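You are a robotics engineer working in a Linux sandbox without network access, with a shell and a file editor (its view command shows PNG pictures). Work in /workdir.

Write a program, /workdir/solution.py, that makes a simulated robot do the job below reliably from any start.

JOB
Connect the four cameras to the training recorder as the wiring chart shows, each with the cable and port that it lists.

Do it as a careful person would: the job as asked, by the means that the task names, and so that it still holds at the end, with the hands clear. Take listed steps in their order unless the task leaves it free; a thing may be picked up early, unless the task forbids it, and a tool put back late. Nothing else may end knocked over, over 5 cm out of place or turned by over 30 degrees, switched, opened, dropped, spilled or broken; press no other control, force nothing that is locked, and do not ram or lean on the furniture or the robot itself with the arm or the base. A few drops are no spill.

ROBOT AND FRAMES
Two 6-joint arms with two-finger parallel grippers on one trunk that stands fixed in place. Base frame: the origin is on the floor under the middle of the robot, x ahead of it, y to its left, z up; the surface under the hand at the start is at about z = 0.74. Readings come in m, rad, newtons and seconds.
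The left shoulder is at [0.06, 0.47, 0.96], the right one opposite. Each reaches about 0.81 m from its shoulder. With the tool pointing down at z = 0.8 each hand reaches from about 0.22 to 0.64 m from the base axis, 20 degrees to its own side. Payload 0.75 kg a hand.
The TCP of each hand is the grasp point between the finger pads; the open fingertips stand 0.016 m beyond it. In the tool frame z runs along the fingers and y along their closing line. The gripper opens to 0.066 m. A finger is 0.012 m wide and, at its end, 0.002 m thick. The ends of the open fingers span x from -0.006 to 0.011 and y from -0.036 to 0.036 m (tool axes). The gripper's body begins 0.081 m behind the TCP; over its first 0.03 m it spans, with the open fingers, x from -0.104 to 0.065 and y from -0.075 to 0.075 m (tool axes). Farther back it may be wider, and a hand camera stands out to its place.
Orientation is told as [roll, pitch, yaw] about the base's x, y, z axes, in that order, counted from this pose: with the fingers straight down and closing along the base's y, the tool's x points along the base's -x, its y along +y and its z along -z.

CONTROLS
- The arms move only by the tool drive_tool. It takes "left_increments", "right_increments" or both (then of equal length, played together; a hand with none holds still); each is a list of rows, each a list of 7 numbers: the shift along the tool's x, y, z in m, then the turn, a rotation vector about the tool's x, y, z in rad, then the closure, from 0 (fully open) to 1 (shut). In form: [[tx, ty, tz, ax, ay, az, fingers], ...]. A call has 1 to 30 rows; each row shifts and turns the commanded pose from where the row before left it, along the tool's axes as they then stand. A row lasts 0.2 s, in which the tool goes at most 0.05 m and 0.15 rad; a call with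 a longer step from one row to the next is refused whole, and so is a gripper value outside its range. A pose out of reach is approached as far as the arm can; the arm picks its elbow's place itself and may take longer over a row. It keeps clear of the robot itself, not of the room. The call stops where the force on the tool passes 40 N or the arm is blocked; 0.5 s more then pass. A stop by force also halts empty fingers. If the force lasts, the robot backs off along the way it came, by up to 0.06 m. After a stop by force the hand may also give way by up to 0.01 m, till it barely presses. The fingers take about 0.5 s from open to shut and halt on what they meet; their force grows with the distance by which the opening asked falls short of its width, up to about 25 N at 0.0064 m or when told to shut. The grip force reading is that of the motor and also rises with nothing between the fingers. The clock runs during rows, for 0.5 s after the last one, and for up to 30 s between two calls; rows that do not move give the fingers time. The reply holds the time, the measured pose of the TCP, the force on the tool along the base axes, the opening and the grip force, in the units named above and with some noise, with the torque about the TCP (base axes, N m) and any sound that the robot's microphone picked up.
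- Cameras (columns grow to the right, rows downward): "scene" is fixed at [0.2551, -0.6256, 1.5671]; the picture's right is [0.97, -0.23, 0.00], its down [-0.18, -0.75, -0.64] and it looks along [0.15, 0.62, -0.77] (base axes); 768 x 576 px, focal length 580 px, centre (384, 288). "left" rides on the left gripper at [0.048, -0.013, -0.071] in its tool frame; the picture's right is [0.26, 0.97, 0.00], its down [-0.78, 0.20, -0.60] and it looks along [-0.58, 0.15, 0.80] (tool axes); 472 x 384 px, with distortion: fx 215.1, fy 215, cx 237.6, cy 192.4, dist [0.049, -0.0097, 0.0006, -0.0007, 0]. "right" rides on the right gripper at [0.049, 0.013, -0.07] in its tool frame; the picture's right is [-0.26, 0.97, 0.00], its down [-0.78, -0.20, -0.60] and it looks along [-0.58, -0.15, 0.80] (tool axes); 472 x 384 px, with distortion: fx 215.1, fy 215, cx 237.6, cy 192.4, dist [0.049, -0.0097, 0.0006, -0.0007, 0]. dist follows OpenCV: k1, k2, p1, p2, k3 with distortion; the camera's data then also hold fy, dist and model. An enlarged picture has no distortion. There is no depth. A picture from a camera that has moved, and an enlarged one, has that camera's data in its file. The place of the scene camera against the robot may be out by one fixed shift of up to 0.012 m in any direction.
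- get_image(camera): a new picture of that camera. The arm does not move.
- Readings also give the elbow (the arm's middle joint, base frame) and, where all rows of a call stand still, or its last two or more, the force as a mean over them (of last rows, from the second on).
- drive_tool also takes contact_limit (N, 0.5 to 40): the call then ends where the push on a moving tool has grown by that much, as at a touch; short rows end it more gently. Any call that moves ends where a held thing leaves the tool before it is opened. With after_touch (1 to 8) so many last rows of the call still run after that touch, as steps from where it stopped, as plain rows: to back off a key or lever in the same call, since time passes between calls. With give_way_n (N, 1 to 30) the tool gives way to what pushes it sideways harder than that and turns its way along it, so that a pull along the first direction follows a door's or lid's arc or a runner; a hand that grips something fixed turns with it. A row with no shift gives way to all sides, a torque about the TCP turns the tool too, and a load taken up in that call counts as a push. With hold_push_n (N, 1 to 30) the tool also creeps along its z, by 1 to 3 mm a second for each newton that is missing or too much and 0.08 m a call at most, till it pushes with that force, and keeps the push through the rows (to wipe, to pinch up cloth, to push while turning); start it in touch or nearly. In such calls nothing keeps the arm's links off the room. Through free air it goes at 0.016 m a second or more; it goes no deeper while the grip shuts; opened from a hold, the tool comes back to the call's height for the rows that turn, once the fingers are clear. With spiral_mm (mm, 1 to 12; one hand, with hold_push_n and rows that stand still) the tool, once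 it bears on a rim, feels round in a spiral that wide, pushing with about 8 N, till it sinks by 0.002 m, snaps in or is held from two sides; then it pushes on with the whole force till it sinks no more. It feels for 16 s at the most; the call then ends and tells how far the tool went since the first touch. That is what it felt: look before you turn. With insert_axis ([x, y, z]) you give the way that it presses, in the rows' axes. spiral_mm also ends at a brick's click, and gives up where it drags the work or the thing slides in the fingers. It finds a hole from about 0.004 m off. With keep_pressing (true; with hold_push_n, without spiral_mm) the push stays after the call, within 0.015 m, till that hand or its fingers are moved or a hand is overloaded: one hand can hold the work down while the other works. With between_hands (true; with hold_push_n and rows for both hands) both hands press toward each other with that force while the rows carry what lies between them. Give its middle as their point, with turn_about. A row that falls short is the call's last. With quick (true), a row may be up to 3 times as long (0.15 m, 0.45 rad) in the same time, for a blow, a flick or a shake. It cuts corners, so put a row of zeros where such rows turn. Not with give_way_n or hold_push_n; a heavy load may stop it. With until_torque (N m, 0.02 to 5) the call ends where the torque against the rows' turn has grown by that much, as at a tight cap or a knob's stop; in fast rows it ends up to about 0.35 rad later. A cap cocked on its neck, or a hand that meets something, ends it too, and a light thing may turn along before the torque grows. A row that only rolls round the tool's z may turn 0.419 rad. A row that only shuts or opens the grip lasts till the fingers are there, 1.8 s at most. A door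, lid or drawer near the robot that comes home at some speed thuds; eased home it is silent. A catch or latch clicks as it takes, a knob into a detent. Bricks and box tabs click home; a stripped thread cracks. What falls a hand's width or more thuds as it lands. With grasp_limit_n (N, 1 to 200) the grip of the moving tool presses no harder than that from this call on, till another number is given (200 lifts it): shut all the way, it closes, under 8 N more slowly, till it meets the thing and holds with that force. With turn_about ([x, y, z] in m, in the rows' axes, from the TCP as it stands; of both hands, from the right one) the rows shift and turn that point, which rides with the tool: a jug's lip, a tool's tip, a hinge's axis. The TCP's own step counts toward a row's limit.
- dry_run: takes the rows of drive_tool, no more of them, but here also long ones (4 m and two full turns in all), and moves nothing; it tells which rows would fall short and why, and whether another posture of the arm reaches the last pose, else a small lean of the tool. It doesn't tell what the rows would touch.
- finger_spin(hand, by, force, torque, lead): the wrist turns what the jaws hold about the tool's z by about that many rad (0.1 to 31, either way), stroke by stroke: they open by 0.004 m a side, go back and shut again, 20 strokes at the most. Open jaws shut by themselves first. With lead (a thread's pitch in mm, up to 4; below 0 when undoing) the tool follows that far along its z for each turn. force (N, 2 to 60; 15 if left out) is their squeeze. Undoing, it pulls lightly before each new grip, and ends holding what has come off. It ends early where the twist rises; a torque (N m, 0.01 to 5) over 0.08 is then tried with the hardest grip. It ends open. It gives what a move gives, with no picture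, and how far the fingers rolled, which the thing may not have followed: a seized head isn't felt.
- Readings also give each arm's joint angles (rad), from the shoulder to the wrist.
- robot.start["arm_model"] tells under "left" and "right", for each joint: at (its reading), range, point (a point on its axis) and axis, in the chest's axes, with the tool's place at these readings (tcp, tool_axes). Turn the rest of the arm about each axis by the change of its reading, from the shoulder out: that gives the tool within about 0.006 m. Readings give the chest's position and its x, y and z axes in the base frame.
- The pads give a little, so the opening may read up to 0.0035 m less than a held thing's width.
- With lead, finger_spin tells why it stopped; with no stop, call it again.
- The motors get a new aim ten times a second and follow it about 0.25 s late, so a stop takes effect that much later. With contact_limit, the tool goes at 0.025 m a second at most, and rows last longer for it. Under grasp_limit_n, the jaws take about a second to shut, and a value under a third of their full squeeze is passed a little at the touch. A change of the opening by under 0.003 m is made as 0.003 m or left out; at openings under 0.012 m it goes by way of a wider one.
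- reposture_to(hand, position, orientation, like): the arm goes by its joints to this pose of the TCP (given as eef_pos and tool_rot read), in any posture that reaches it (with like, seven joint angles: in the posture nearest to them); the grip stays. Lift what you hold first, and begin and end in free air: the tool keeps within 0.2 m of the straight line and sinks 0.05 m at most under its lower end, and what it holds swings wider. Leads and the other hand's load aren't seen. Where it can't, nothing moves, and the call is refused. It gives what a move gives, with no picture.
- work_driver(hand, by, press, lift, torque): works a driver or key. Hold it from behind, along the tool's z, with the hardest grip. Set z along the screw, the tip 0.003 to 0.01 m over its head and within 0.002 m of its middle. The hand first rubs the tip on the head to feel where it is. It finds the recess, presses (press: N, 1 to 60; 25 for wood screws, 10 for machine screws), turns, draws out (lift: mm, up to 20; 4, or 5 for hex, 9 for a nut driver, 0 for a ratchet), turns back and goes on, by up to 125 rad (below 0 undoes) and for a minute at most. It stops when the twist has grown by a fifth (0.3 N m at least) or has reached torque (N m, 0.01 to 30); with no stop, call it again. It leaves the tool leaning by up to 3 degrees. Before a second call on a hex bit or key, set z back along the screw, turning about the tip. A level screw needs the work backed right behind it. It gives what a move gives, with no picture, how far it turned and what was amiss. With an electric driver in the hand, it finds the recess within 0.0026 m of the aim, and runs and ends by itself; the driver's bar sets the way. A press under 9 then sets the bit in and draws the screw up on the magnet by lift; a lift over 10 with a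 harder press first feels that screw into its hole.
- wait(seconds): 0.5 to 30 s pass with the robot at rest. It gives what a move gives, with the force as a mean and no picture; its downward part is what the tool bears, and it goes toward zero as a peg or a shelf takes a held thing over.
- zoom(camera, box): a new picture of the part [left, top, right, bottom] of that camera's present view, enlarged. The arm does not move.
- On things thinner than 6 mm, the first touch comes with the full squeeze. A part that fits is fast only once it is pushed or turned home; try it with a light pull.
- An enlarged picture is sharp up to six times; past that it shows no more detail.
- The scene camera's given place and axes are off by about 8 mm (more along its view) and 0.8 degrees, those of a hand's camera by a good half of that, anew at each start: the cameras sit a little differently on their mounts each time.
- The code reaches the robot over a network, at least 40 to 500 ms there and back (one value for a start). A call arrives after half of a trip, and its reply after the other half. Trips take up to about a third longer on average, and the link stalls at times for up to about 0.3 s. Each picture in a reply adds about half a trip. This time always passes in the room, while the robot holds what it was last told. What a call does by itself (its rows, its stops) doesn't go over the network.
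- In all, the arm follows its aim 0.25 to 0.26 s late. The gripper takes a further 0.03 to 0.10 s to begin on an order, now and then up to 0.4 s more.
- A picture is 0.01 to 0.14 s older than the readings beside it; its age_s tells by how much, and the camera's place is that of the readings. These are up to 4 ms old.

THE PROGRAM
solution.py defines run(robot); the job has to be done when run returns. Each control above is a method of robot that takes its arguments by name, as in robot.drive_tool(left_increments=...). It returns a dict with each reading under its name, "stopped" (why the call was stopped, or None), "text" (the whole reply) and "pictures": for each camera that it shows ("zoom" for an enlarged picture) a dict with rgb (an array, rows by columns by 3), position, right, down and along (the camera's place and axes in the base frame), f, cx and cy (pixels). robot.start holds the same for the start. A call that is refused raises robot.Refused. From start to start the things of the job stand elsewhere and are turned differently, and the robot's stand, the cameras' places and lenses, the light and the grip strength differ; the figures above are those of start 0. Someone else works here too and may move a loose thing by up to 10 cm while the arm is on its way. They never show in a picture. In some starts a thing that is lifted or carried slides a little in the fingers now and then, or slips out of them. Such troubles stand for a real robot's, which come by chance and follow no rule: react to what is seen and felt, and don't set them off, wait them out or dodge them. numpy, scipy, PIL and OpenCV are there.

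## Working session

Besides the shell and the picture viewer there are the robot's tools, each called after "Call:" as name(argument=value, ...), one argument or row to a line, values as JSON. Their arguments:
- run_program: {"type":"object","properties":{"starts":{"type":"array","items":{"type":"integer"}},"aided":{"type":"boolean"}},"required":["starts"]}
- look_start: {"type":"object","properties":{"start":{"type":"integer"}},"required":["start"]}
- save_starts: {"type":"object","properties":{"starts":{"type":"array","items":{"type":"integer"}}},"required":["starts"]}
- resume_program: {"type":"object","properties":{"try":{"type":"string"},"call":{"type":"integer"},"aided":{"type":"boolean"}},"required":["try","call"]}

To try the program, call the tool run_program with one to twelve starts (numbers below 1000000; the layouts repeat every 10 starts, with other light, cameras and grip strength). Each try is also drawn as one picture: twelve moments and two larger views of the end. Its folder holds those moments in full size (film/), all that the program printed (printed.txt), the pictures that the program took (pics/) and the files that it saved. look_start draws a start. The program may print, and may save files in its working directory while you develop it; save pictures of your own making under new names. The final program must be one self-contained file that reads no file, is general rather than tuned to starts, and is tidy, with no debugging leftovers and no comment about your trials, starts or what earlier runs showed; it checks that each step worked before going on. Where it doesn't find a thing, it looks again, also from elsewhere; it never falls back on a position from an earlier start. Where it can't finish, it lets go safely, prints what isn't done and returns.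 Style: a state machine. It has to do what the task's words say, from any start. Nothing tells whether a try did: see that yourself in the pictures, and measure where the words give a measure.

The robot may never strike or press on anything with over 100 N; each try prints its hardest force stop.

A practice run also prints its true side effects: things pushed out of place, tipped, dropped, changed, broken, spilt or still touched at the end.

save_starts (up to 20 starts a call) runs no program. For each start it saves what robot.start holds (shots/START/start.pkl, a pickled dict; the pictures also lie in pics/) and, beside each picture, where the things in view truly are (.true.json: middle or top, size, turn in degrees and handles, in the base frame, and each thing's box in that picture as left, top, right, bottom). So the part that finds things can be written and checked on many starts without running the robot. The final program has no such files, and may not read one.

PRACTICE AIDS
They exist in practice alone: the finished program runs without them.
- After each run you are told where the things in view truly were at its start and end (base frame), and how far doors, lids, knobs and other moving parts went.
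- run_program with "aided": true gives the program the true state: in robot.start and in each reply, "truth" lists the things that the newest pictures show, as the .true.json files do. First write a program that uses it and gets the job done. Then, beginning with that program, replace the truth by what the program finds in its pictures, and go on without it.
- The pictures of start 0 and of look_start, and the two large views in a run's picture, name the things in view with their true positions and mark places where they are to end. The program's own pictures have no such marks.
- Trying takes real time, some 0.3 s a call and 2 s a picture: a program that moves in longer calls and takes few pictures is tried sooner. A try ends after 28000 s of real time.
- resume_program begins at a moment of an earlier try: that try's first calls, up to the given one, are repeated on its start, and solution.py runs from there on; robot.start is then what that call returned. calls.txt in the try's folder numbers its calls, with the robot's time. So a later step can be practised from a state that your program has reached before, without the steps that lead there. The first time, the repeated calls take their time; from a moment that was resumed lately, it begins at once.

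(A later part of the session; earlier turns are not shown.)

```bash
cd /workdir && cat src/30_vision.py src/40_models.py
```

```text
# ---------------------------------------------------------------- pictures

def chroma(rgb):
    """Colour as a complex number whose angle is the hue."""
    red, green, blue = np.moveaxis(rgb, -1, 0)
    return (red - (green + blue) / 2) + 0.866j * (green - blue)


class View:
    """An enlarged (so undistorted) picture with its camera's pose."""

    def __init__(self, picture, white=np.ones(3)):
        axes = orthonormal(np.c_[picture['right'], picture['down'], picture['along']])
        self.camera = Pose(picture['position'], axes)
        self.f = picture['f']
        self.centre = np.array([picture['cx'], picture['cy']]) - 0.5
        self.rgb = picture['rgb'].astype(np.float32) / np.float32(white)
        self.grey = self.rgb.mean(2)
        self.size = np.array(self.grey.shape[::-1])
        self.chroma = chroma(self.rgb)
        self.saturation = np.abs(self.chroma) / (self.rgb.max(2) + 20)
        self.coloured = self.saturation > 0.2
        self.fingers = np.zeros(self.grey.shape, bool)
        self.near_finger = self.fingers

    def project(self, points):
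        local = self.camera.inverse(points)
        return local[..., :2] / np.maximum(local[..., 2:], 1e-3) * self.f + self.centre

    def ray(self, pixels):
        flat = (np.asarray(pixels, float) - self.centre) / self.f
        return np.concatenate([flat, np.ones(flat.shape[:-1] + (1,))], -1) @ self.camera.R.T

    def hit(self, pixels, point, normal):
        """Where the pixels' rays meet a plane."""
        rays = self.ray(pixels)
        return self.camera.t + rays * ((point - self.camera.t) @ normal / (rays @ normal))[..., None]

    def scale(self, point):
        """Pixels to a metre at that point."""
        return self.f / max(self.camera.inverse(point)[2], 0.01)

    def inside(self, pixels, margin=3):
        return ((pixels >= margin) & (pixels <= self.size - 1 - margin)).all(-1)

    def mask(self, *solids):
        """The outline of convex solids, each given by its corners."""
        image = np.zeros(self.grey.shape, np.uint8)
        for corners in solids:
            pixels = np.clip(self.project(corners), -4000, 4000)
            cv2.fillConvexPoly(image, cv2.convexHull(np.int32(np.round(pixels))), 1)
        return image > 0

    def read(self, image, pixels, outside=0.0):
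        pixels = np.float32(pixels)
        return map_coordinates(np.float32(image), [pixels[..., 1], pixels[..., 0]], order=1, cval=outside)


def grow(mask, pixels):
    size = 2 * max(1, int(round(pixels))) + 1
    return cv2.dilate(np.uint8(mask), cv2.getStructuringElement(cv2.MORPH_ELLIPSE, (size, size))) > 0


class Edges:
    """Model points where an image should rise along the given picture directions.
    A double edge rises twice, at twin pixels before and after the point."""

    def __init__(self, points, normals, image, least, twin=0.0, either_way=False):
        self.points, self.normals, self.image, self.least = points, normals, image, least
        self.twin, self.either_way = np.broadcast_to(twin, len(points)), either_way

    def search(self, view, pose, reach):
        """The pixels where the edges really are, and which of them were found."""
        pixels, normals = view.project(pose(self.points)), self.normals
        steps = np.arange(-reach - 3, reach + 3.01, 0.5)
        along = normals[:, None, ::-1] * [-1, 1]

        def slope(shift):
            line = pixels[:, None] + normals[:, None] * (steps + shift[:, None])[..., None]
            line = np.clip(line, 1, view.size - 2)
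            profile = np.mean([view.read(self.image, line + k * along) for k in (-1, 0, 1)], 0)
            rise = 2 * gaussian_filter1d(profile, 1.8, axis=1, order=1)
            return np.abs(rise) if self.either_way else np.maximum(rise, 0)

        rise = slope(self.twin)
        if self.twin.any():
            rise = (np.sqrt(rise) + np.sqrt(slope(-self.twin))) ** 2 / 4
        peak = (rise >= np.roll(rise, 1, 1)) & (rise >= np.roll(rise, -1, 1)) & (np.abs(steps) <= reach)
        score = np.where(peak, np.sqrt(rise) * np.exp(-0.4 * (steps / reach) ** 2), 0)
        rows, best = np.arange(len(pixels)), np.clip(score.argmax(1), 1, len(steps) - 2)
        before, top, after = (rise[rows, best + k] for k in (-1, 0, 1))
        offset = steps[best] + 0.25 * np.clip((after - before) / np.maximum(2 * top - before - after, 1e-6), -1, 1)
        return pixels + normals * offset[:, None], peak[rows, best] & (top > self.least)


def straight_edges(view, pose, lines, hidden, spacing=4.0):
    """Points and picture normals along lines given as (start, end, outward direction)."""
    points, tangents, outward = [], [], []
    for start, end, out in lines:
        length = np.linalg.norm(np.diff(view.project(pose([start, end])), axis=0))
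        for share in np.linspace(0.12, 0.88, int(np.clip(length / spacing, 3, 30))):
            points.append(start + (end - start) * share)
            tangents.append(unit(end - start))
            outward.append(out)
    points = np.array(points)
    pixels = view.project(pose(points))
    normals = unit(view.project(pose(points + np.array(tangents) * MM)) - pixels)[:, ::-1] * [-1, 1]
    across = ((view.project(pose(points + np.array(outward) * MM)) - pixels) * normals).sum(1)
    seen = view.inside(pixels) & (view.read(hidden, pixels, 1) < 0.5)
    return points[seen], (normals * np.sign(across)[:, None])[seen], np.abs(across)[seen] / MM


class Fit:
    """A model's pose as fitted to a picture: how many edge points agree, and what share."""

    def __init__(self, pose, count=0, share=0.0):
        self.pose, self.count, self.share = pose, count, share


def fit_edges(view, model, pose, spread, reaches, prior=None):
    """Move the pose until the edges that model(view, pose) gives lie on the picture's.
    spread holds how far (m, rad; own axes) the truth is likely to be from the prior."""
    prior, stiffness, fit = prior or pose, np.diag(1 / np.square(spread)), Fit(pose)
    for reach in reaches:
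        groups = [edges for edges in model(view, pose) if len(edges.points)]
        if not groups:
            return Fit(pose)
        targets, found = map(np.concatenate, zip(*(g.search(view, pose, reach) for g in groups)))
        points = np.concatenate([g.points for g in groups])[found]
        normals, targets = np.concatenate([g.normals for g in groups])[found], targets[found]
        if len(points) < 6:
            return Fit(pose)
        for width in (reach / 1.5, reach / 2.5, reach / 3, reach / 3):
            seen = view.camera.inverse @ pose
            local = seen(points)
            miss = ((targets - local[:, :2] / local[:, 2:] * view.f - view.centre) * normals).sum(1)
            pull = np.c_[normals, -(normals * local[:, :2]).sum(1) / local[:, 2]] * view.f / local[:, 2:] @ seen.R
            J = np.c_[pull, np.cross(points, pull)]
            weights = 1 / (1 + (miss / width) ** 2) ** 2 / max(1.0, width) ** 2
            pose = pose.nudged(np.linalg.solve(J.T * weights @ J + stiffness,
                                               J.T * weights @ miss + stiffness @ pose.step_to(prior)))
        count = int((np.abs(miss) < 1.2).sum())
        fit = Fit(pose, count, count / len(found))
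    return fit


# ---------------------------------------------------------------- the fingers as seen

TIP_FRONT, TIP_BACK, TIP_Z = -2 * MM, 8 * MM, 16 * MM


def finger_corners(side, width, length):
    """A finger's wedge (tool frame): inner front, inner back, outer back and outer
    front corner at its end, then the same that far up."""
    end = np.array([[TIP_FRONT, 0, TIP_Z], [TIP_BACK, 0, TIP_Z],
                    [TIP_BACK, 1.8 * MM, TIP_Z], [TIP_FRONT, 1.8 * MM, TIP_Z]])
    flare = np.array([[-0.331, 0.091, -1], [0.209, 0.091, -1], [0.209, 0.431, -1], [-0.331, 0.431, -1]])
    return (np.vstack([end, end + flare * length]) + Y * width / 2) * [1, side, 1]


def finger_model(width):
    def model(view, tool):
        lines = []
        for side in (1, -1):
            c = finger_corners(side, width, 22 * MM)
            lines += [(c[0], c[4], -X - side * Y), (c[0], c[1], Z - side * Y), (c[2], c[6], X + side * Y)]
        points, normals, _ = straight_edges(view, tool, lines, np.zeros_like(view.fingers))
        return [Edges(points, normals, 80 * np.log(view.grey + 10), 5)]
    return model


# ---------------------------------------------------------------- plugs

# A plug's frame lies where its boot meets its clear nose: x to the nose, z to the latch.
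BOOT_LENGTH, BOOT_WIDTH, BOOT_HEIGHT = 23.3 * MM, 13.85 * MM, 11 * MM
NOSE_LENGTH, CONE_LENGTH = 13.5 * MM, 10 * MM
BOOT_MIDDLE, NOSE_TIP = -X * BOOT_LENGTH / 2, X * NOSE_LENGTH
LYING_Z = TABLE_Z + BOOT_HEIGHT / 2


def plug_solids():
    """Corner points of the boot, the cone behind it, the nose and a stub of cable."""
    signs = np.array([[a, b, c] for a in (1, -1) for b in (1, -1) for c in (1, -1)])
    arc = np.linspace(0, np.pi / 2, 5)
    octant = np.array([[np.cos(e) * np.cos(a), np.cos(e) * np.sin(a), np.sin(e)] for e in arc for a in arc])
    corner = np.array([BOOT_LENGTH, BOOT_WIDTH, BOOT_HEIGHT]) / 2 + (octant - 1) * 2 * MM
    boot = (corner[None] * signs[:, None]).reshape(-1, 3) - X * BOOT_LENGTH / 2
    nose = np.vstack([np.c_[np.full(4, x), signs[:4, 1:] * (np.array([5.87, 4.03]) - cut) * MM]
                      for x, cut in ((0, 0), (NOSE_LENGTH - 0.9 * MM, 0), (NOSE_LENGTH, 0.9))])
    circle = np.linspace(0, 2 * np.pi, 24, endpoint=False)

    def round_part(*rings):
        return np.vstack([np.c_[np.full(24, x), r * np.cos(circle), r * np.sin(circle)] for x, r in rings])

    end = -BOOT_LENGTH - CONE_LENGTH
    return (boot, round_part((-BOOT_LENGTH, 4.78 * MM), (end, 3.4 * MM)), nose,
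            round_part((end, 2.7 * MM), (end - 6 * MM, 2.7 * MM)))


BOOT, CONE, NOSE, STUB = plug_solids()


def silhouette(view, pose, solid, spacing=3.5):
    """Points around a convex solid's outline, with their outward picture normals."""
    pixels = view.project(pose(solid))
    first = cv2.convexHull(np.float32(pixels), clockwise=False, returnPoints=False)[:, 0]
    second = np.roll(first, -1)
    sides = pixels[second] - pixels[first]
    lengths = np.linalg.norm(sides, axis=1) + 1e-9
    starts = np.r_[0, np.cumsum(lengths)]
    marks = np.arange(0, starts[-1], max(spacing, starts[-1] / 200))
    k = np.searchsorted(starts, marks, 'right') - 1
    share = ((marks - starts[k]) / lengths[k])[:, None]
    return solid[first[k]] * (1 - share) + solid[second[k]] * share, unit(sides[k])[:, ::-1] * [1, -1]


def plug_model(cable, hidden, with_nose=True):
    def model(view, pose):
        tint = -np.real(view.chroma * np.exp(-1j * cable.hue))
        boot, cone, nose, stub = (view.mask(pose(solid)) for solid in (BOOT, CONE, NOSE, STUB))
        from_behind = pose.inverse(view.camera.t)[0] < 0
        parts = [(BOOT, cone if from_behind else cone | nose, tint, 4), (CONE, boot | stub, tint, 4)]
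        if with_nose:
            parts.append((NOSE, boot | view.fingers, view.grey, 2.5))
        groups = []
        for solid, others, image, least in parts:
            points, normals = silhouette(view, pose, solid)
            pixels = view.project(pose(points))
            seen = view.inside(pixels) & (view.read(grow(others | hidden, 2), pixels, 1) < 0.5)
            groups.append(Edges(points[seen], normals[seen], image, least, either_way=solid is NOSE))
        return groups
    return model


def plug_evidence(view, cable, hidden):
    """1 where the cable's colour shows, -1 where it does not, less where something may hide it."""
    evidence = np.where(cable.pixels(view), 1.0, np.where(view.coloured, -0.3, -1.0))
    return np.float32(np.where(hidden, 0, evidence))


def match_plug(view, evidence, pose, shift):
    """Slide the plug's outline over the evidence by up to shift (m): the best score
    (1 is perfect) and the pose there."""
    scale = view.scale(pose.t)
    shrink = min(1.0, 1500 / scale)
    solids = [view.project(pose(solid)) * shrink for solid in (BOOT, CONE, STUB, NOSE)]
    rim, slide = max(2, int(3 * MM * scale * shrink)), int(shift * scale * shrink) + 1
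    corner = np.floor(np.vstack(solids).min(0)) - rim
    size = np.int32(np.vstack(solids).max(0) - corner) + rim + 2
    if size.max() > 400:
        return -1.0, pose
    masks = []
    for pixels in solids:
        masks.append(np.zeros(size[::-1], np.uint8))
        cv2.fillConvexPoly(masks[-1], cv2.convexHull(np.int32((pixels - corner) * 16)), 1, shift=4)
    boot, cone, stub, nose = (mask > 0 for mask in masks)
    body = boot | cone | stub
    if pose.inverse(view.camera.t)[0] > 0:
        body &= ~nose
    around = (grow(boot | cone, rim) | nose) & ~body & ~grow(stub, 1)
    template = np.float32(body / max(body.sum(), 1) - around / max(around.sum(), 1)) / 2
    warp = np.c_[np.eye(2) * shrink, slide - corner]
    window = cv2.warpAffine(evidence, warp, tuple(map(int, size + 2 * slide)))
    _, score, _, best = cv2.minMaxLoc(cv2.matchTemplate(window, template, cv2.TM_CCORR))
    return score, pose.shifted(view.camera.R[:, :2] @ (np.array(best) - slide) / (shrink * scale))


def best_heading(view, evidence, middle, headings, shift):
    """The score and pose of the lying plug that best matches around a boot's middle."""
    score, pose = max((match_plug(view, evidence, level(middle, heading) @ Pose(X * BOOT_LENGTH / 2), shift)
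                       for heading in headings), key=lambda match: match[0])
    return score, Pose(view.hit(view.project(pose.t), middle, Z), pose.R)


def find_plugs(view, cable):
    """The lying plugs of a cable, as (score, pose)."""
    evidence = plug_evidence(view, cable, view.fingers)
    coloured = cv2.morphologyEx(np.uint8(evidence > 0), cv2.MORPH_CLOSE, np.ones((3, 3)))
    thickness = cv2.distanceTransform(coloured, cv2.DIST_L2, 5)
    peaks = np.argwhere((thickness > 2.5) & (thickness >= cv2.dilate(thickness, np.ones((7, 7)))))
    tried, plugs = [], []
    for row, column in sorted(peaks, key=lambda peak: -thickness[tuple(peak)]):
        middle = view.hit([column, row], Z * LYING_Z, Z)
        if not 4.5 * MM < thickness[row, column] / view.scale(middle) < 13 * MM or len(tried) > 9:
            continue
        if all(np.linalg.norm(middle - other) > 13 * MM for other in tried):
            tried.append(middle)
            _, pose = best_heading(view, evidence, middle, np.arange(0, 360, 20) * DEG, 7 * MM)
            score, pose = best_heading(view, evidence, pose(BOOT_MIDDLE),
                                       pose.heading + np.arange(-12, 13, 4) * DEG, 3 * MM)
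            if score > 0.55:
                plugs.append((score, pose))
    plugs.sort(key=lambda plug: -plug[0])
    return [(score, pose) for k, (score, pose) in enumerate(plugs)
            if all(np.linalg.norm(pose(BOOT_MIDDLE) - other(BOOT_MIDDLE)) > 12 * MM for _, other in plugs[:k])]


# ---------------------------------------------------------------- sockets

# A socket's frame lies in the middle of its mouth: x into it, z up.
HOLE, RIM, FRAME = np.array([12.9, 9.05]) * MM, 0.84 * MM, np.array([19.7, 18.15]) * MM
SOCKET_Z = TABLE_Z + 32 * MM


def rectangle(size, way=1):
    """The sides of a rectangle around a socket, as lines that face outward (way 1) or inward."""
    w, h = size / 2
    corners = np.array([[0, w, h], [0, -w, h], [0, -w, -h], [0, w, -h]])
    return [(corners[i], corners[(i + 1) % 4], way * out) for i, out in enumerate((Z, -Y, -Z, Y))]


def socket_model(framed, hidden):
    def model(view, pose):
        points, normals, scale = straight_edges(view, pose, rectangle(HOLE + RIM), hidden)
        groups = [Edges(points, normals, view.grey, 2, twin=scale * RIM / 2)]
        if framed:
            points, normals, _ = straight_edges(view, pose, rectangle(FRAME, -1), hidden)
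            groups.append(Edges(points, normals, view.grey, 4))
        return groups
    return model


def face_picture(view, pose, ys, zs, image=None, outside=0.0):
    """The face around a socket seen squarely; rows run down through zs, columns through ys."""
    y, z = np.meshgrid(ys, zs)
    pixels = view.project(pose(np.stack([0 * y, y, z], -1)))
    return view.read(view.grey if image is None else image, pixels, outside)


def masked_match(image, seen, template):
    """Normalised correlation over the seen pixels alone, and the share of the template that they cover."""
    def total(a, b):
        return cv2.matchTemplate(np.float32(a), np.float32(b), cv2.TM_CCORR).astype(float)

    image, ones = (image - image[seen].mean()) * seen if seen.any() else image * 0, np.ones_like(template)
    count = np.maximum(total(seen, ones), 1)
    a, b = total(image, ones), total(seen, template)
    spread = (total(image ** 2, ones) - a ** 2 / count + 4 * count) * (total(seen, template ** 2) - b ** 2 / count)
    match = (total(image, template) - a * b / count) / np.sqrt(np.maximum(spread, 1e-3))
    return match, count / template.size


def match_sockets(view, pose, framed, hidden, reach, pitch=0.3 * MM):
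    """Slide a socket's pattern over the face by up to reach (sideways, up and down):
    the places where it matches as (score, pose), the best first."""
    half = int(12 * MM / pitch)
    ys, zs = (np.arange(half + int(r / pitch), -half - int(r / pitch) - 1, -1) * pitch for r in reach)
    y, z = np.abs(np.meshgrid(*[np.arange(-half, half + 1) * pitch] * 2))

    def within(size):
        return (y < size[0] / 2) & (z < size[1] / 2)

    template = (within(FRAME) | (not framed)) - 0.5 * within(HOLE + 2 * RIM) - 0.5 * within(HOLE)
    match, cover = masked_match(face_picture(view, pose, ys, zs),
                                face_picture(view, pose, ys, zs, hidden, 1) < 0.01, template)
    score = np.float32(match * np.minimum(cover / 0.4, 1))
    peaks = np.argwhere((score > 0.55) & (score >= cv2.dilate(score, np.ones((half, half)))))
    places = [(score[r, c], pose @ Pose([0, ys[c + half], zs[r + half]])) for r, c in peaks]
    return sorted(places, key=lambda place: -place[0])


# ---------------------------------------------------------------- writing

def lettering(ink, rows, columns):
    """The letters whose middles lie within those rows and columns of an ink picture,
    cut out and brought to a standard size; None if there are none or they are cut off."""
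    zone = ink[slice(*rows), slice(*columns)]
    ground, peak = np.nanpercentile(np.nan_to_num(zone, nan=np.nanmin(ink, initial=0)), [40, 98])
    if peak - ground < 25:
        return None
    ink = np.clip(np.nan_to_num((ink - ground) / (peak - ground), nan=1), 0, 1)
    _, labels, boxes, middles = cv2.connectedComponentsWithStats(np.uint8(ink > 0.5))
    height = rows[1] - rows[0]
    chosen = [k for k in range(1, len(boxes)) if boxes[k, 3] > 0.4 * height
              and rows[0] < middles[k, 1] < rows[1] and columns[0] < middles[k, 0] < columns[1]]
    if not chosen:
        return None
    letters = np.isin(labels, chosen)
    x, y, w, h = cv2.boundingRect(np.uint8(letters))
    if h > 1.5 * height or x == 0 or y == 0 or x + w == ink.shape[1] or y + h == ink.shape[0]:
        return None
    cut = cv2.resize((ink * grow(letters, 1))[y:y + h, x:x + w], (64, 24), interpolation=cv2.INTER_AREA)
    cut = cv2.GaussianBlur(cut, (0, 0), 1.2).ravel()
    return unit(cut - cut.mean())


def socket_mark(view, pose, framed):
    """The number under a recorder's port, or the name over a camera's."""
    ys, zs = np.arange(120, -120, -1) * 0.4 * MM, (np.arange(40, -40, -1) * 0.4 + (-20 if framed else 25)) * MM
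    face = face_picture(view, pose, ys, zs, np.where(view.fingers, np.nan, view.grey), np.nan)
    if framed:
        return lettering(face[14:], (6, 46), (95, 145))
    return lettering(255 - face, (15, 65), (15, 225))


def chart_rows(view):
    """The chart's rows as (camera's name, cable's hue, port's number), found by their coloured
    bars, and the angles by which those seem to slant."""
    wall, marks = Pose(view.camera.t + X * 0.4), np.arange(420, -420, -1) * MM
    channels = [face_picture(view, wall, marks, marks, np.where(view.fingers, np.nan, view.rgb[..., k]), np.nan)
                for k in range(3)]
    rgb = np.dstack(channels)
    colour = np.nan_to_num(np.ptp(rgb / np.nanmedian(rgb / rgb.mean(2, keepdims=True), (0, 1)), axis=2))
    strong = np.uint8(colour > 0.25 * (np.nan_to_num(rgb.max(2)) + 20))
    rows, slants = [], []
    for outline in cv2.findContours(cv2.morphologyEx(strong, cv2.MORPH_CLOSE, np.ones((1, 21))),
                                    cv2.RETR_LIST, cv2.CHAIN_APPROX_SIMPLE)[0]:
        middle, (length, height), angle = cv2.minAreaRect(outline)
        if length < height:
            length, height, angle = height, length, angle - 90
        if length < 80 or not 3.5 < length / height < 10 or cv2.contourArea(outline) < 0.65 * length * height:
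            continue
        slants.append(wrap(2 * angle * DEG) / 2)
        axes = turn(Z * slants[-1])[:2, :2] * [length / 160, height / 28]
        strip = cv2.warpAffine(rgb, np.c_[axes, middle - axes @ [220, 32]], (440, 64),
                               flags=cv2.INTER_LINEAR | cv2.WARP_INVERSE_MAP, borderValue=(np.nan,) * 3)
        paper = np.nanpercentile(strip[:, 305:330], 75, axis=(0, 1))
        ink = 255 - 255 * strip.max(2) / paper.max()
        name, number = lettering(ink[:, :138], (16, 48), (25, 135)), lettering(ink[:, 302:], (14, 50), (10, 90))
        if name is not None and number is not None:
            rows.append((name, np.angle(np.nanmean(chroma(strip[20:44, 145:295] / paper))), number))
    return rows, slants
```

```bash
cd /workdir && cat src/50_hand.py src/55_plan.py dev/xcommon.py dev/logwrap.py dev/lib.py dev/mont.py
```

```text
# ---------------------------------------------------------------- hands and what they see

def zoom_box(picture, local, factor):
    """The box that enlarges a camera's view around a point given in its own axes."""
    size = np.array(picture['rgb'].shape[1::-1])
    middle = local[:2] / max(local[2], 0.01) * picture['f'] + [picture['cx'], picture['cy']]
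    corner = np.clip(middle - size / factor / 2, 0, size - size / factor)
    return [float(value) for value in (*corner, *(corner + size / factor))]


class Hand(Arm):
    """An arm with the camera that rides on its gripper."""

    def __init__(self, robot, side, readings):
        super().__init__(robot, side, readings)
        self.lens = robot.start['pictures'][side]
        self.mount = self.pose.inverse @ View(self.lens).camera
        self.offset, self.white = np.zeros(3), np.ones(3)
        self.obstacles = [STAND]

    def can(self, pose, gap=4 * MM, spare=0.0):
        """Whether the tool reaches the pose and stays clear of everything there."""
        return self.chain.posture(pose, spare) is not None and clearance(self.obstacles, pose(GRIPPER)) > gap

    def go(self, goal, height=0.0):
        """Rise to that height or more, cross over and come down on the goal; True if it got there."""
        start = self.pose
        for z in max(height, min(start.t[2], goal.t[2])) + np.arange(0, 0.3, 0.025):
            up, over = (pose.shifted(Z * max(0, z - pose.t[2])) for pose in (start, goal))
            way = self.chain.swing(up, over, 0.03)
            gap = min(0.02, *(clearance(self.obstacles, pose(GRIPPER)) - 2 * MM for pose in (up, over)))
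            if all(self.can(pose, gap, -5 * MM) for pose in way):
                break
        else:
            dbg('no route', fmt(start), fmt(goal))  #D
            return False
        rise = start.line_to(up, 0.02, 0.1) if up.t[2] > start.t[2] else []
        fall = over.line_to(goal, 0.02, 0.1) if over.t[2] > goal.t[2] else []
        return self.move(rise + way + fall) and self.pose.distance(goal)[0] < 0.02

    def look(self, point, factor):
        """An enlarged picture around a point, with the fingers marked in it."""
        eye = self.mount @ Pose(self.offset)
        box = zoom_box(self.lens, (self.pose @ eye).inverse(point), factor)
        view = View(self.robot.zoom(camera=self.side, box=box)['pictures']['zoom'], self.white)
        view.tool = view.camera @ self.mount.inverse @ self.chain.twist
        view.camera = view.tool @ eye
        near, far = (view.mask(view.tool(finger_corners(side, self.width - 0.8 * MM, 55 * MM)))
                     for side in (-self.sign, self.sign))
        view.near_finger, view.fingers = grow(near, 2), grow(near | far, 2)
        return view

    def vantage(self, point, distance, slope, heading=0.0, lean=0.0):
        """The tool's pose from which the camera sees a point just clear of the fingertips, along
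        a line that rises by slope from straight down and leans toward the arm's own side."""
        tool = tool_pose(np.zeros(3), heading, slope - 13 * DEG)
        tool = tool.shifted(-tool_pose(point, heading, slope).R[:, 2] * distance - tool(self.mount.t))
        return Pose(point, turn(-X * self.sign * lean)) @ tool

    def calibrate(self):
        """Over the bare bench: find where the camera sits against the fingertips, and its tint."""
        view = self.look(self.pose(Z * TIP_Z), 1.6)
        fits = []
        for guess in np.vstack([np.zeros(3), np.eye(3), -np.eye(3)]) * 5 * MM:
            fits.append(fit_edges(view, finger_model(self.width), view.tool @ Pose(guess),
                                  [6 * MM] * 3 + [1e-4] * 3, (20, 14, 9, 5, 3, 2), view.tool))
        best = max(fits, key=lambda fit: fit.count)
        if best.share < 0.55:
            return False
        self.offset = self.offset + view.camera.R.T @ (view.tool.t - best.pose.t)
        bench = view.rgb[~view.fingers & (view.grey > 80) & (view.rgb.max(2) < 245) & (view.saturation < 0.3)]
        if len(bench) > 1000:
            self.white = self.white * np.median(bench / bench.mean(1, keepdims=True), 0)
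        return True


# ---------------------------------------------------------------- the things of the job

COLOUR_NAMES = {'red': 0, 'orange': 25, 'yellow': 55, 'green': 135, 'blue': 215, 'purple': 265, 'pink': 320}


class Socket:
    """A socket that the chart names. Each hand keeps its own measure of where it is."""

    def __init__(self, name, mark, framed, cable):
        self.name, self.mark, self.framed, self.cable = name, mark, framed, cable
        self.rough, self.poses = None, {}
        self.filled, self.setbacks = False, 0

    def pose_for(self, hand):
        return self.poses.get(hand.side) or next(iter(self.poses.values()), self.rough)

    def boxes(self, hand):
        """The device around the socket."""
        pose = level(np.r_[self.pose_for(hand).t[:2], SOCKET_Z], self.pose_for(hand).heading)
        if self.framed:
            return [(pose, [0, -0.076, -1], [0.2, 0.076, 0.025])]
        return [(pose, [0, -0.049, -1], [0.12, 0.049, 0.039]), (pose, [0.002, -0.04, 0], [0.12, 0.04, 0.09]),
                (pose, [-0.008, -0.036, 0.06], [0.14, 0.036, 0.118])]


class Cable:
    """A row of the chart: a cable, known by its hue, and its two sockets."""

    def __init__(self, row, hues):
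        camera, self.hue, port = row
        gaps = wrap(np.array(hues) - self.hue) / 2
        self.hues = (gaps[gaps < -1e-6].max(initial=-35 * DEG), gaps[gaps > 1e-6].min(initial=35 * DEG))
        self.name = min(COLOUR_NAMES, key=lambda name: abs(wrap(COLOUR_NAMES[name] * DEG - self.hue)))
        self.sockets = [Socket(f"the {self.name} cable's camera", camera, False, self),
                        Socket(f"the {self.name} cable's recorder port", port, True, self)]

    @property
    def open_sockets(self):
        return [socket for socket in self.sockets if socket.poses and not socket.filled]

    def pixels(self, view):
        offset = np.angle(view.chroma * np.exp(-1j * self.hue))
        return view.coloured & (offset > self.hues[0]) & (offset < self.hues[1])


def identify_sockets(view, sockets, faces, reach):
    """Those of the sockets that show near the given faces, each known by its mark: {socket: pose}."""
    found = {}
    for framed in {socket.framed for socket in sockets}:
        places = [place for face in faces for place in match_sockets(view, face, framed, view.fingers, reach, 0.6 * MM)]
        tried = []
        for score, pose in sorted(places, key=lambda place: -place[0]):
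            pixel, scale = view.project(pose.t), view.scale(pose.t)
            if any(np.linalg.norm(pixel - other) < 8 * MM * scale for other in tried):
                continue
            tried.append(pixel)
            fit = fit_edges(view, socket_model(framed, view.fingers), pose, [0.04] * 3 + [0.06] * 3, (5, 4, 3, 3, 2, 2))
            mark = socket_mark(view, fit.pose, framed) if fit.share > 0.6 else None
            if mark is None:
                continue
            kin = sorted((s for s in sockets if s.framed == framed), key=lambda s: -(s.mark @ mark))
            if kin[0].mark @ mark > max(0.6, kin[1].mark @ mark + 0.15):
                found.setdefault(kin[0], fit.pose)
    return found


# ---------------------------------------------------------------- choosing what to take, and how

SEATED_DEPTH = 10.3 * MM
HOVER = 0.11


class Grip:
    """A way to pinch a lying plug: the fingers tilted along it, skewed across it and rolled
    about it. Shutting them squares the plug up."""

    def __init__(self, tilt, skew=0, roll=0):
        self.square = skew == 0 and roll == 0
        self.R = turn(Z * skew * DEG) @ turn(X * roll * DEG) @ turn(-Y * tilt * DEG) @ FINGERS_DOWN
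        self.span = BOOT_WIDTH / np.cos(skew * DEG) + 10 * MM * abs(np.tan(skew * DEG))
        self.cost = abs(tilt - 25) / 12 + (abs(skew) / 18) ** 1.3 + (abs(roll) / 10) ** 1.3
        self.tool = self.placed(self.span + 10 * MM)
        self.held = self.tool.inverse if self.square else Grip(tilt).held
        self.name = (tilt, skew, roll)  #D

    def placed(self, opening, back=0.0):
        """The tool in the plug's frame, its fingertips just over the bench."""
        tips = np.vstack([finger_corners(side, opening, 0)[:4] for side in (1, -1)]) @ self.R.T
        middle = BOOT_MIDDLE - X * back - tips.mean(0)
        return Pose([middle[0], middle[1], 1.2 * MM - BOOT_HEIGHT / 2 - tips[:, 2].min()], self.R)


GRIPS = sorted((Grip(tilt, skew, roll) for tilt in (25, 32, 40, 17, 8, -5, -20, -35)
                for skew in (0, 15, -15, 30, -30, 42, -42, 54, -54) for roll in (0, 9, -9, 17, -17)),
               key=lambda grip: grip.cost)


def backed(tool, distance):
    return tool @ Pose(-Z * distance)


def at_socket(socket_pose, held, depth, aside=0.0, up=0.0):
    """The tool's pose that puts the held plug's tip that deep into a socket."""
    return socket_pose @ Pose([depth - NOSE_LENGTH, aside, up]) @ held.inverse


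def can_insert(hand, socket, held, spare=0.0):
    return hand.side in socket.poses and all(
        hand.can(at_socket(socket.poses[hand.side], held, depth), spare / 2, spare) for depth in (SEATED_DEPTH, -0.04))


def can_take(hand, plug, grip, spare=0.0):
    return all(hand.can(backed(plug @ grip.tool, distance), 3 * MM + spare, spare) for distance in (0, 0.04, HOVER))


def clutter(view, plug, tool, opening):
    """The share of the fingertips' way to a lying plug that other things cover."""
    others = view.coloured & ~grow(view.mask(*(plug(solid) for solid in (BOOT, CONE, NOSE, STUB))),
                                   1 + 0.7 * MM * view.scale(plug.t))
    reach = opening / 2 + 3.5 * MM
    points = tool(lattice(np.linspace(TIP_FRONT - MM, TIP_BACK + MM, 7), np.linspace(-reach, reach, 25), [TIP_Z]))
    points[:, 2] = plug.t[2] - 2 * MM
    return view.read(others, view.project(points)).mean()


class Sighting:
    """A loose plug as one picture shows it; mate is the cable's other plug, if that shows too."""

    def __init__(self, cable, view, score, pose, mate):
        self.cable, self.view, self.score, self.pose, self.mate = cable, view, score, pose, mate


def loose_plugs(view, hand, cable):
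    plugs = find_plugs(view, cable)
    for socket in cable.sockets:
        if socket.filled:
            pose = socket.pose_for(hand)
            seated = view.hit(view.project(pose(X * (SEATED_DEPTH - NOSE_LENGTH))), Z * LYING_Z, Z)
            doubt = 0.02 + 0.08 * np.linalg.norm(seated - view.camera.t)
            plugs = [(score, plug) for score, plug in plugs if np.linalg.norm(plug.t - seated) > doubt
                     or abs(wrap(plug.heading - pose.heading)) > 40 * DEG]
    plugs = plugs[:len(cable.open_sockets)]
    return [Sighting(cable, view, score, pose, plugs[1 - k][1] if len(plugs) > 1 else None)
            for k, (score, pose) in enumerate(plugs)]


class Pick:
    """A plan to take a plug for a socket; unless it is direct, the plug is only moved to a better place."""

    def __init__(self, sighting, socket, hand, grip, direct):
        self.sighting, self.socket, self.hand, self.grip, self.direct = sighting, socket, hand, grip, direct
        self.plug, self.cable = sighting.pose, sighting.cable
        self.cost = grip.cost + 3 * (not direct) + 2 * socket.setbacks + 8 * max(0, 0.85 - sighting.score)
        self.cost += 10 * clutter(sighting.view, self.plug, self.plug @ grip.tool, grip.span + 10 * MM)
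        self.cost -= 25 * self.plug.t[0] + 8 * any(other.filled for other in self.cable.sockets)
        if sighting.mate is not None:
            other, = (s for s in self.cable.sockets if s is not socket)
            mate_on_left = self.plug.inverse(sighting.mate.t)[1] > 0
            self.cost += 5 * (mate_on_left != (other.pose_for(hand).t[1] > socket.pose_for(hand).t[1]))


def plan_picks(sightings, hands):
    """The ways to go on, the best first."""
    picks = []
    for sighting in sightings:
        for hand in hands:
            grips = list(islice((grip for grip in GRIPS if can_take(hand, sighting.pose, grip)), 8))
            for socket in sighting.cable.open_sockets if grips else []:
                picks.append(Pick(sighting, socket, hand, grips[0], False))
                picks += [Pick(sighting, socket, hand, grip, True) for grip in grips
                          if can_insert(hand, socket, grip.held, 3 * MM)]
    return sorted(picks, key=lambda pick: pick.cost)


def lying_about(views, cable):
    """Points on the bench that other cables cover."""
    points = [np.zeros((1, 3))]
    for view in views:
        others = view.coloured & (view.saturation > 0.3) & ~view.fingers & ~cable.pixels(view)
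        points.append(view.hit(np.argwhere(others[::3, ::3])[:, ::-1] * 3, Z * LYING_Z, Z))
    return np.vstack(points)


def resting_place(pick, held, hands, views):
    """Where to lay the held plug so that a hand can take it from there straight to its socket."""
    takers = [(hand, grip) for hand in hands for grip in GRIPS[:4]
              if grip.square and can_insert(hand, pick.socket, grip.held, 4 * MM)]
    others, anchor = cKDTree(lying_about(views, pick.cable)), pick.plug(-X * 0.16)
    places = []
    for x, y, heading in lattice(np.arange(0.27, 0.46, 0.02), np.arange(-0.36, 0.37, 0.02), np.arange(-120, 121, 15)):
        place = level([x, y, LYING_Z], heading * DEG)
        pull = place(-X * 0.05) - anchor
        cost = 10 * np.linalg.norm(place.t - pick.plug.t) + 30 * max(0, 0.11 - np.linalg.norm(pull))
        cost += (wrap(place.heading - np.arctan2(pull[1], pull[0])) / (40 * DEG)) ** 2
        room = others.query(place(lattice([-0.025, -0.01, 0.01], [0], [0])))[0].min()
        places.append((cost + 120 * max(0, 0.04 - room), place))
    for _, place in sorted(places, key=lambda entry: entry[0]):
        tool = place @ held.inverse
        if all(pick.hand.can(tool.shifted(Z * z), 0.012, 4 * MM) for z in (0, 0.06)) and any(
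                can_take(hand, place, grip, 0.015) for hand, grip in takers):
            return place
    return None


def overlay(view,name,plugs=(),socket=None,S=1.5):
    im=cv2.resize(np.uint8(np.clip(view.rgb,0,255)),None,fx=S,fy=S,interpolation=cv2.INTER_CUBIC)
    px=lambda P:np.int32(((view.project(P)+0.5)*S-0.5)*16)
    for plug in plugs:
        for s in(BOOT,CONE,NOSE): cv2.polylines(im,[cv2.convexHull(px(plug(s)))],True,(0,0,255),1,cv2.LINE_AA,4)
    if socket is not None:
        for sz in(HOLE,HOLE+2*RIM): cv2.polylines(im,[px(socket(np.array([l[0] for l in rectangle(sz)])))],True,(255,0,0),1,cv2.LINE_AA,4)
    cv2.imwrite(name+'.jpg',im[::-1,::-1,::-1])
def fmt(p): return f'{np.round(p.t*1e3,1)} ypr {np.round(Rotation.from_matrix(p.R).as_euler("ZYX",degrees=True),1)}'


# ---- development wrapper
import pickle as _pk, time as _tm, io as _io, glob as _gl, copy as _cp, os as _os
np.set_printoptions(precision=3,suppress=True,linewidth=250,legacy='1.25')
class _Log:
    def __init__(s,r): s.r=r; s.start=r.start; s.Refused=r.Refused; s.log=[]; s.base=0; s.snaps={}
    def __getattr__(s,n):
        if n.startswith('__'): raise AttributeError(n)
        f=getattr(s.r,n)
        def g(**k):
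            try: o=f(**k)
            except s.Refused as e:
                dbg('REFUSED',n,e); raise
            q={a:b for a,b in o.items() if a not in('pictures','text')}
            q['pictures']={c:{**p,'rgb':cv2.imencode('.png',p['rgb'])[1].tobytes()} for c,p in o.get('pictures',{}).items()}
            s.log.append((n,'',k,q))
            if o.get('stopped'): dbg('   [stopped]',o['stopped'][:150])
            for l in o.get('text','').split('\n'):
                if any(w in l for w in('sound','heard','click','thud','microphone','short')): dbg('   [text]',l[:200])
            return o
        return g
_LOG=None
def _n(): return _LOG.base+len(_LOG.log) if _LOG else 0
def dbg(*a):
    with open('dbg.txt','a') as f: print(f'[{_n()}]',*a,file=f)
def say(*a): dbg('##',*a)
def shot(view,name,*plugs,socket=None):
    _os.makedirs('v',exist_ok=True); overlay(view,f'v/{_n():04d}_{name}',plugs,socket)
def checkpoint(job,state):
    dbg('--',state.__name__,'t',round(job.hand.readings['time_s']),'cpu',round(_tm.process_time()))
    if state.__name__ in('survey','inspect'):
        keep=job.views,job.pick; job.views,job.pick=[],None
        for h in job.hands: h.robot=None
        rd=job.hand.readings; rd.pop('pictures',None)
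        _LOG.snaps[_n()]=(state.__name__,_flat(job))
        for h in job.hands: h.robot=_LOG
        job.views,job.pick=keep
class _P(_pk.Pickler):
    def persistent_id(s,o): return o.__name__ if isinstance(o,type) and o.__name__ in globals() and globals()[o.__name__] is o and o.__module__==Job.__module__ else None
    def reducer_override(s,o):
        if type(o).__module__==Job.__module__ and not isinstance(o,type): return (object.__new__,(type(o),),o.__dict__)
        return NotImplemented
class _U(_pk.Unpickler):
    def persistent_load(s,n): return globals()[n]
def _flat(o):
    b=_io.BytesIO(); _P(b).dump(o); return b.getvalue()
_run=run
def run(robot):
    global _LOG
    _LOG=r=_Log(robot)
    try:
        if 'RESUME' in globals():
            start,log,snaps=_pk.load(open(_gl.glob(f'/workdir/runs/{RESUME[0]}*')[0]+'/log.pkl','rb'))
            r.start=start; r.base=RESUME[1]; name,flat=snaps[RESUME[1]]
            job=Job(r); old=_U(_io.BytesIO(flat)).load(); job.__dict__.update(old.__dict__)
            for h in job.hands: h.robot=r
            job.note_devices()
            state=getattr(job,name)
            if 'resumed' in globals(): state=resumed(job) or None
            while state:
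                checkpoint(job,state); state=state()
        else: _run(r)
    finally: _pk.dump((r.start,r.log,r.snaps),open('log.pkl','wb'))
import pickle,glob,sys,os,json
import numpy as np,cv2
np.set_printoptions(precision=1,suppress=True,linewidth=220)
src=''.join(open(f).read() for f in sorted(glob.glob('/workdir/src/*.py')))
exec(compile(src,'src','exec'),globals())
exec(open('/workdir/dev/xcommon.py').read(),globals())
sys.path.insert(0,'/workdir/dev')
from mont import mont
def load(run):
    d=glob.glob(f'/workdir/runs/{run}*')[0]
    return pickle.load(open(d+"/log.pkl","rb"))[:2]
def pic(reply,cam='zoom'):
    p=dict(reply['pictures'][cam])
    if isinstance(p['rgb'],bytes): p['rgb']=cv2.imdecode(np.frombuffer(p['rgb'],np.uint8),1)
    return p
def views(run):
    """(index, side, View with fingers/tool) for each zoom of a run; calibrations are redone."""
    start,log=load(run); rd=dict(start)
    class Rb:
        def zoom(s,camera,box): return {'pictures':{'zoom':pic(s.e[3])}}
    rb=Rb(); rb.start=start; H={s:Hand(rb,s,rd) for s in('left','right')}; done=set(); out=[]
    for i,e in enumerate(log):
        if e[1]: continue
        if e[0]=='zoom' and e[2]['camera']!='scene':
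            rb.e=e; h=H[e[2]['camera']]
            if h.side not in done:
                if h.calibrate(): done.add(h.side)
            out.append((i+1,h.side,(lambda h=h,e=e,r=dict(rd),o=h.offset,w=h.white:_look(rb,h,e,r,o,w))))
        elif e[0]!='dry_run': rd.update(e[3])
    return out,H
def _look(rb,h,e,r,o,w):
    rb.e=e; h.readings=r; h.offset,h.white=o,w
    return h.look(np.array([.4,0,.75]),2)
dbg=say=shot=checkpoint=lambda *a,**k:None
import sys,numpy as np
from PIL import Image,ImageDraw
def mont(ims,out,cols=3,scale=1.0,labels=None):
    ims=[Image.fromarray(np.ascontiguousarray(i)) if isinstance(i,np.ndarray) else i for i in ims]
    ims=[i.convert('RGB').resize((int(i.width*scale),int(i.height*scale)),Image.LANCZOS) for i in ims]
    w=max(i.width for i in ims);h=max(i.height for i in ims)
    M=Image.new('RGB',(w*cols,h*((len(ims)+cols-1)//cols)))
    for k,i in enumerate(ims):
        M.paste(i,(w*(k%cols),h*(k//cols)))
        if labels: ImageDraw.Draw(M).text((w*(k%cols)+3,h*(k//cols)+3),str(labels[k]),fill=(255,255,0))
    M.save(out)
if __name__=='__main__':
    out,cols,scale,rot=sys.argv[1:5]
    fs=sys.argv[5:]
    mont([Image.open(f).rotate(int(rot)) for f in fs],out,int(cols),float(scale),[f.split('/')[-1] for f in fs])
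```

```bash
cd /workdir && ls runs | tail -5 && grep -n -E "##|enter|before|seat|eased|text|stopped|socket|held" runs/022_start0/dbg.txt | cut -c1-190 | sed -n 1,130p
```

```text
020_start1
021_start11
021_start22
021_start35
022_start0
24:[38] -- measure_sockets t 65 cpu 5
36:[59] ## pick the green cable's recorder port right (25, 0, 0) direct [ 0.408 -0.05 ] 88 -10.2
45:[70] held 143 0.79 [-1.5 -0.2 -0.2] ypr [-0.2 -0.7 -1.5] w 0.0129
48:[73] held 104 1.0 [ 0.1 -0.5 -1.3] ypr [ 0.5 -1.7 -1.2] w 0.0129
49:[73] socket 0.9 149 1.0 [462.5  16.5 771.3] ypr [-0.2 -1.3  0.7] tip [-28.4   7.5  -0.6]
50:[75] held 110 0.97 [ 0.5 -0.7 -1.6] ypr [ 0.5 -1.9 -1.3] w 0.0129
51:[75] socket 0.93 125 1.0 [462.9  16.3 771.3] ypr [-0.3 -0.8  0.6] tip [-15.9   4.4  -2.7]
52:[77] held 103 0.86 [ 0.4 -0.5 -1.4] ypr [ 1.2 -3.8 -0.5] w 0.0129
53:[77] socket 0.91 100 1.0 [463.5  16.4 771.2] ypr [-0.4 -0.6  0.6] tip [-9.5  3.8 -1.7]
54:[77] -- enter t 128 cpu 7
55:[80] before [-1.4 -0.7  0.5]
56:[81] enter [ 3.3 -3.4 -0.9]
57:[81] -- seat t 134 cpu 7
58:[82] seat 10 [ 3.4 -3.2 -1.2] [-21.1, -15.1, 4.3] None
59:[83] seat 15 [ 3.5 -3.2 -1.3] [-29.3, -20.0, 4.3] None
60:[84] seat 20 [ 3.7 -3.1 -1.9] [-29.1, -11.6, 3.9] None
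61:[85]    [stopped] stopped in row 3 (right hand): the force on the tool passed its limit at 40 N (the readings are from after the stop); the commanded pose is now the me
62:[85] seat 25 [ 3.1 -2.8 -2.2] [-3.9, -7.0, -0.1] stopped in row 3 (right hand): the force on the tool passed its limit at 40 N (the readings are from after the stop); the commanded pose i
63:[86] eased [ 3.6 -1.4 -2.5]
64:[87] held 128 1.0 [-1.2 -0.4 -0.2] ypr [-0.6 -2.9 -1. ] w 0.0129
65:[87] ## seated [ 2.1 -1.7 -1.4]
71:[96] ## pick the green cable's camera left (25, -15, 0) direct [0.34  0.062] 76 -15.7
73:[98] ## setback
79:[104] ## pick the green cable's camera left (25, -15, -17) direct [0.443 0.04 ] 76 -14.3
88:[115] held 180 0.95 [ 0.2  1.5 -5. ] ypr [ 2.5 -0.2 13.7] w 0.0135
91:[118] held 120 1.0 [ 0.5  1.6 -5.2] ypr [ 2.8 -0.5 13.7] w 0.0135
92:[118] socket 0.97 58 1.0 [461.7 187.6 775.4] ypr [-1.  -0.7 -1. ] tip [-27.3  -7.1  -6.1]
93:[120] held 130 1.0 [ 0.4  1.6 -5.1] ypr [ 2.8 -0.6 13.9] w 0.0135
94:[120] socket 0.96 61 1.0 [463.  188.5 776.1] ypr [-1.  -0.8 -1.1] tip [-18.1  -6.3  -3.9]
95:[122] held 140 1.0 [ 0.4  1.6 -5.1] ypr [ 2.8 -1.  13.6] w 0.0135
96:[122] socket 0.96 50 1.0 [463.5 189.1 776.5] ypr [-1.  -0.9 -1.1] tip [-8.2 -4.5 -3.3]
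97:[122] -- enter t 195 cpu 9
98:[125] before [-3.5  0.1 -0.9]
99:[126] enter [1.6 0.9 0.9]
100:[127] enter [1.9 0.5 1.2]
101:[128] enter [0.6 1.  1.3]
102:[129] enter [1.2 1.  2.7]
103:[130] enter [2.1 1.4 1. ]
104:[131] ## not entered
106:[135] held 109 0.94 [ 0.2  1.4 -5.6] ypr [2.4 0.3 9.6] w 0.0132
107:[135] socket 0.97 57 1.0 [462.5 187.6 776. ] ypr [-1.1 -0.9 -1.2] tip [-27.5  -6.8  -2.8]
108:[137] held 117 0.94 [ 0.4  1.4 -5.7] ypr [2.3 0.2 9.6] w 0.0132
109:[137] socket 0.97 61 1.0 [462.  187.6 775.3] ypr [-1.1 -0.8 -1.2] tip [-16.1  -5.2  -2.2]
110:[139] held 132 0.95 [ 0.4  1.4 -5.7] ypr [2.3 0.  9.6] w 0.0132
111:[139] socket 0.96 50 1.0 [462.3 188.1 775.5] ypr [-1.1 -0.8 -1.2] tip [-7.7 -4.9 -3.6]
112:[139] -- enter t 234 cpu 10
113:[142] before [-1.9 -0.   0.3]
114:[143] enter [2.  1.5 0.4]
115:[144] enter [2.5 1.6 0.5]
116:[145] enter [1.7 2.  0.6]
117:[146] enter [1.9 2.5 1.3]
118:[147] enter [2.3 1.9 0.7]
119:[148] ## not entered
121:[152] held 96 0.91 [-0.4  0.6 -5.7] ypr [1.  1.  3.9] w 0.0129
122:[152] socket 0.98 57 1.0 [461.2 187.5 775. ] ypr [-1.2 -0.6 -1.2] tip [-28.4  -5.6  -3. ]
123:[154] held 102 0.87 [-0.2  0.6 -5.8] ypr [1.  0.9 4. ] w 0.0129
124:[154] socket 0.96 61 1.0 [461.8 187.5 774.7] ypr [-1.3 -0.5 -1.2] tip [-17.7  -4.4  -3.5]
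125:[156] held 117 0.92 [-0.   0.7 -5.9] ypr [0.9 0.7 3.9] w 0.0129
126:[156] socket 0.96 45 1.0 [462.3 187.7 774.8] ypr [-1.3 -0.6 -1.2] tip [-7.7 -4.4 -2.8]
127:[156] -- enter t 273 cpu 10
128:[159] before [-2.5 -0.3  0. ]
129:[160] enter [ 0.4  2.1 -0.2]
130:[161] enter [2.  1.4 2. ]
131:[162] enter [4.  1.  1.5]
132:[162] -- seat t 291 cpu 10
133:[163] seat 10 [5.  1.6 1.3] [-13.4, 4.6, 3.6] None
134:[164] seat 15 [6.1 1.4 1.3] [-19.8, 3.9, 4.4] None
135:[165] seat 20 [8.5 2.1 1.4] [-22.9, 4.9, 6.9] None
136:[166] seat 25 [9.  1.9 1.1] [-28.2, 1.9, 5.9] None
137:[167] eased [8.9 1.5 0.8]
138:[168] held 131 0.85 [-1.4  0.  -6.3] ypr [-1.   2.3  2.9] w 0.0129
139:[168] ## seated [7.5 0.4 0.1]
145:[177] ## pick the purple cable's recorder port right (25, 0, 0) direct [ 0.306 -0.056] 88 -7.7
154:[190] held 151 0.83 [-0.9 -0.   0.8] ypr [ 0.2 -0.4 -1.3] w 0.0129
157:[193] held 102 1.0 [ 0.6 -0.3 -0.2] ypr [ 0.8 -1.3 -1.1] w 0.0129
158:[193] socket 0.9 149 1.0 [462.4 -20.1 771.5] ypr [-0.4 -1.1  0.7] tip [-27.5   8.7  -2.4]
159:[195] held 109 0.98 [-0.  -0.2  0.2] ypr [ 0.5 -0.6 -1.4] w 0.0129
160:[195] socket 0.94 114 1.0 [462.8 -19.8 771.3] ypr [-0.4 -0.6  0.7] tip [-17.5   4.1  -1.8]
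161:[197] held 94 0.81 [ 2.4 -0.6 -0.9] ypr [ 2.7 -6.9  0.3] w 0.0129
162:[197] socket 0.91 104 1.0 [463.2 -19.7 771.4] ypr [-0.5 -0.6  0.6] tip [-7.3  4.1 -3.2]
163:[197] -- enter t 341 cpu 12
164:[200] before [ 0.2 -1.6 -0.2]
165:[201] enter [ 4.  -3.2  1.8]
166:[201] -- seat t 348 cpu 12
167:[202] seat 10 [ 4.5 -4.1  1.2] [-21.7, -17.3, 3.5] None
168:[203] seat 15 [ 4.8 -3.9  1.1] [-14.4, 2.8, 7.0] None
169:[204] seat 20 [ 4.9 -3.9  1. ] [-28.7, -11.1, 4.1] None
170:[205] seat 25 [ 4.9 -4.   1.1] [-35.1, -13.6, 4.5] None
171:[206] eased [ 3.7 -1.7  0.7]
172:[207] held 132 1.0 [ 0.1 -0.5  0.1] ypr [-0.5 -1.2 -1. ] w 0.0129
173:[207] ## seated [ 1.5 -2.3  0.6]
179:[216] ## pick the orange cable's camera left (25, 15, 9) relay [0.396 0.101] -92 -5.2
188:[228] held 175 0.99 [-0.5  0.3  0.2] ypr [ 0.8 -0.9  0.3] w 0.0129
190:[228] ## lay down [ 290.  -100.   745.5] ypr [-90.   0.   0.]
196:[239] ## pick the orange cable's camera right (25, 0, 0) direct [ 0.297 -0.109] -108 -7.4
205:[250] held 112 0.71 [ 3.7  0.4 -1. ] ypr [ 1.4  3.9 -1. ] w 0.0129
208:[253] held 95 0.97 [ 3.8  0.1 -1.1] ypr [ 0.8  3.9 -1.1] w 0.0129
209:[253] socket 0.98 56 1.0 [ 460.  -273.2  770.7] ypr [-0.3 -0.4  0.7] tip [-26.9   7.   -3.8]
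210:[255] held 99 0.96 [ 3.6  0.1 -0.9] ypr [ 0.7  3.9 -1. ] w 0.0129
211:[255] socket 0.97 60 1.0 [ 460.  -273.2  770.8] ypr [-0.3 -0.2  0.8] tip [-18.3   6.1  -3.3]
212:[257] held 116 0.97 [ 3.9  0.1 -1.1] ypr [ 0.7  3.6 -1. ] w 0.0129
213:[257] socket 0.96 45 1.0 [ 460.7 -273.2  771.4] ypr [-0.3 -0.1  0.8] tip [-9.   3.6 -3.2]
214:[257] -- enter t 435 cpu 14
215:[260] before [-2.  -0.2  0.9]
216:[261] enter [ 1.4 -1.8  1.6]
217:[262] enter [ 1.6 -3.4  1.7]
218:[263] enter [ 1.4 -3.9  1.6]
219:[264] enter [ 1.4 -3.3  0.6]
220:[265] enter [ 1.5 -2.2  2.7]
221:[266] ## not entered
223:[270] held 101 1.0 [ 3.7 -0.2 -0.9] ypr [-0.4  3.5 -1. ] w 0.0129
224:[270] socket 0.98 55 1.0 [ 460.4 -273.2  770.8] ypr [-0.3  0.   0.9] tip [-29.1   5.7  -1.3]
225:[272] held 105 1.0 [ 3.6 -0.2 -0.8] ypr [-0.4  3.5 -1.1] w 0.0129
226:[272] socket 0.96 61 1.0 [ 460.6 -273.2  771.3] ypr [-0.2  0.2  0.9] tip [-17.1   4.7  -4. ]
227:[274] held 116 0.97 [ 3.7 -0.3 -0.9] ypr [-0.4  3.3 -1. ] w 0.0129
228:[274] socket 0.96 45 1.0 [ 461.2 -272.8  772. ] ypr [-0.2  0.2  1. ] tip [-8.8  5.1 -2.3]
229:[274] -- enter t 474 cpu 15
230:[277] before [-1.5  0.5 -0.2]
231:[278] enter [ 1.8 -0.7  0.8]
232:[279] enter [ 1.6 -1.1  0.6]
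233:[280] enter [ 1.3 -2.6  0.2]
234:[281] enter [ 1.3 -1.1 -0. ]
235:[282] enter [ 1.3 -2.3  1.4]
236:[283] ## not entered
238:[287] held 98 0.99 [ 3.9 -0.4 -1.3] ypr [-0.5  4.  -0.8] w 0.0129
239:[287] socket 0.98 55 1.0 [ 460.8 -273.3  771. ] ypr [-0.2  0.2  0.9] tip [-28.6   5.9  -1.8]
240:[289] held 105 0.98 [ 3.4 -0.3 -1. ] ypr [-0.6  4.1 -0.9] w 0.0129
241:[289] socket 0.97 60 1.0 [ 461.  -273.1  771.5] ypr [-0.2  0.3  0.9] tip [-17.7   4.5  -3.1]
242:[291] held 116 0.98 [ 3.7 -0.3 -1.1] ypr [-0.5  3.9 -0.8] w 0.0129
243:[291] socket 0.96 47 1.0 [ 460.7 -272.8  771.9] ypr [-0.2  0.3  0.9] tip [-8.9  4.3 -3.3]
```

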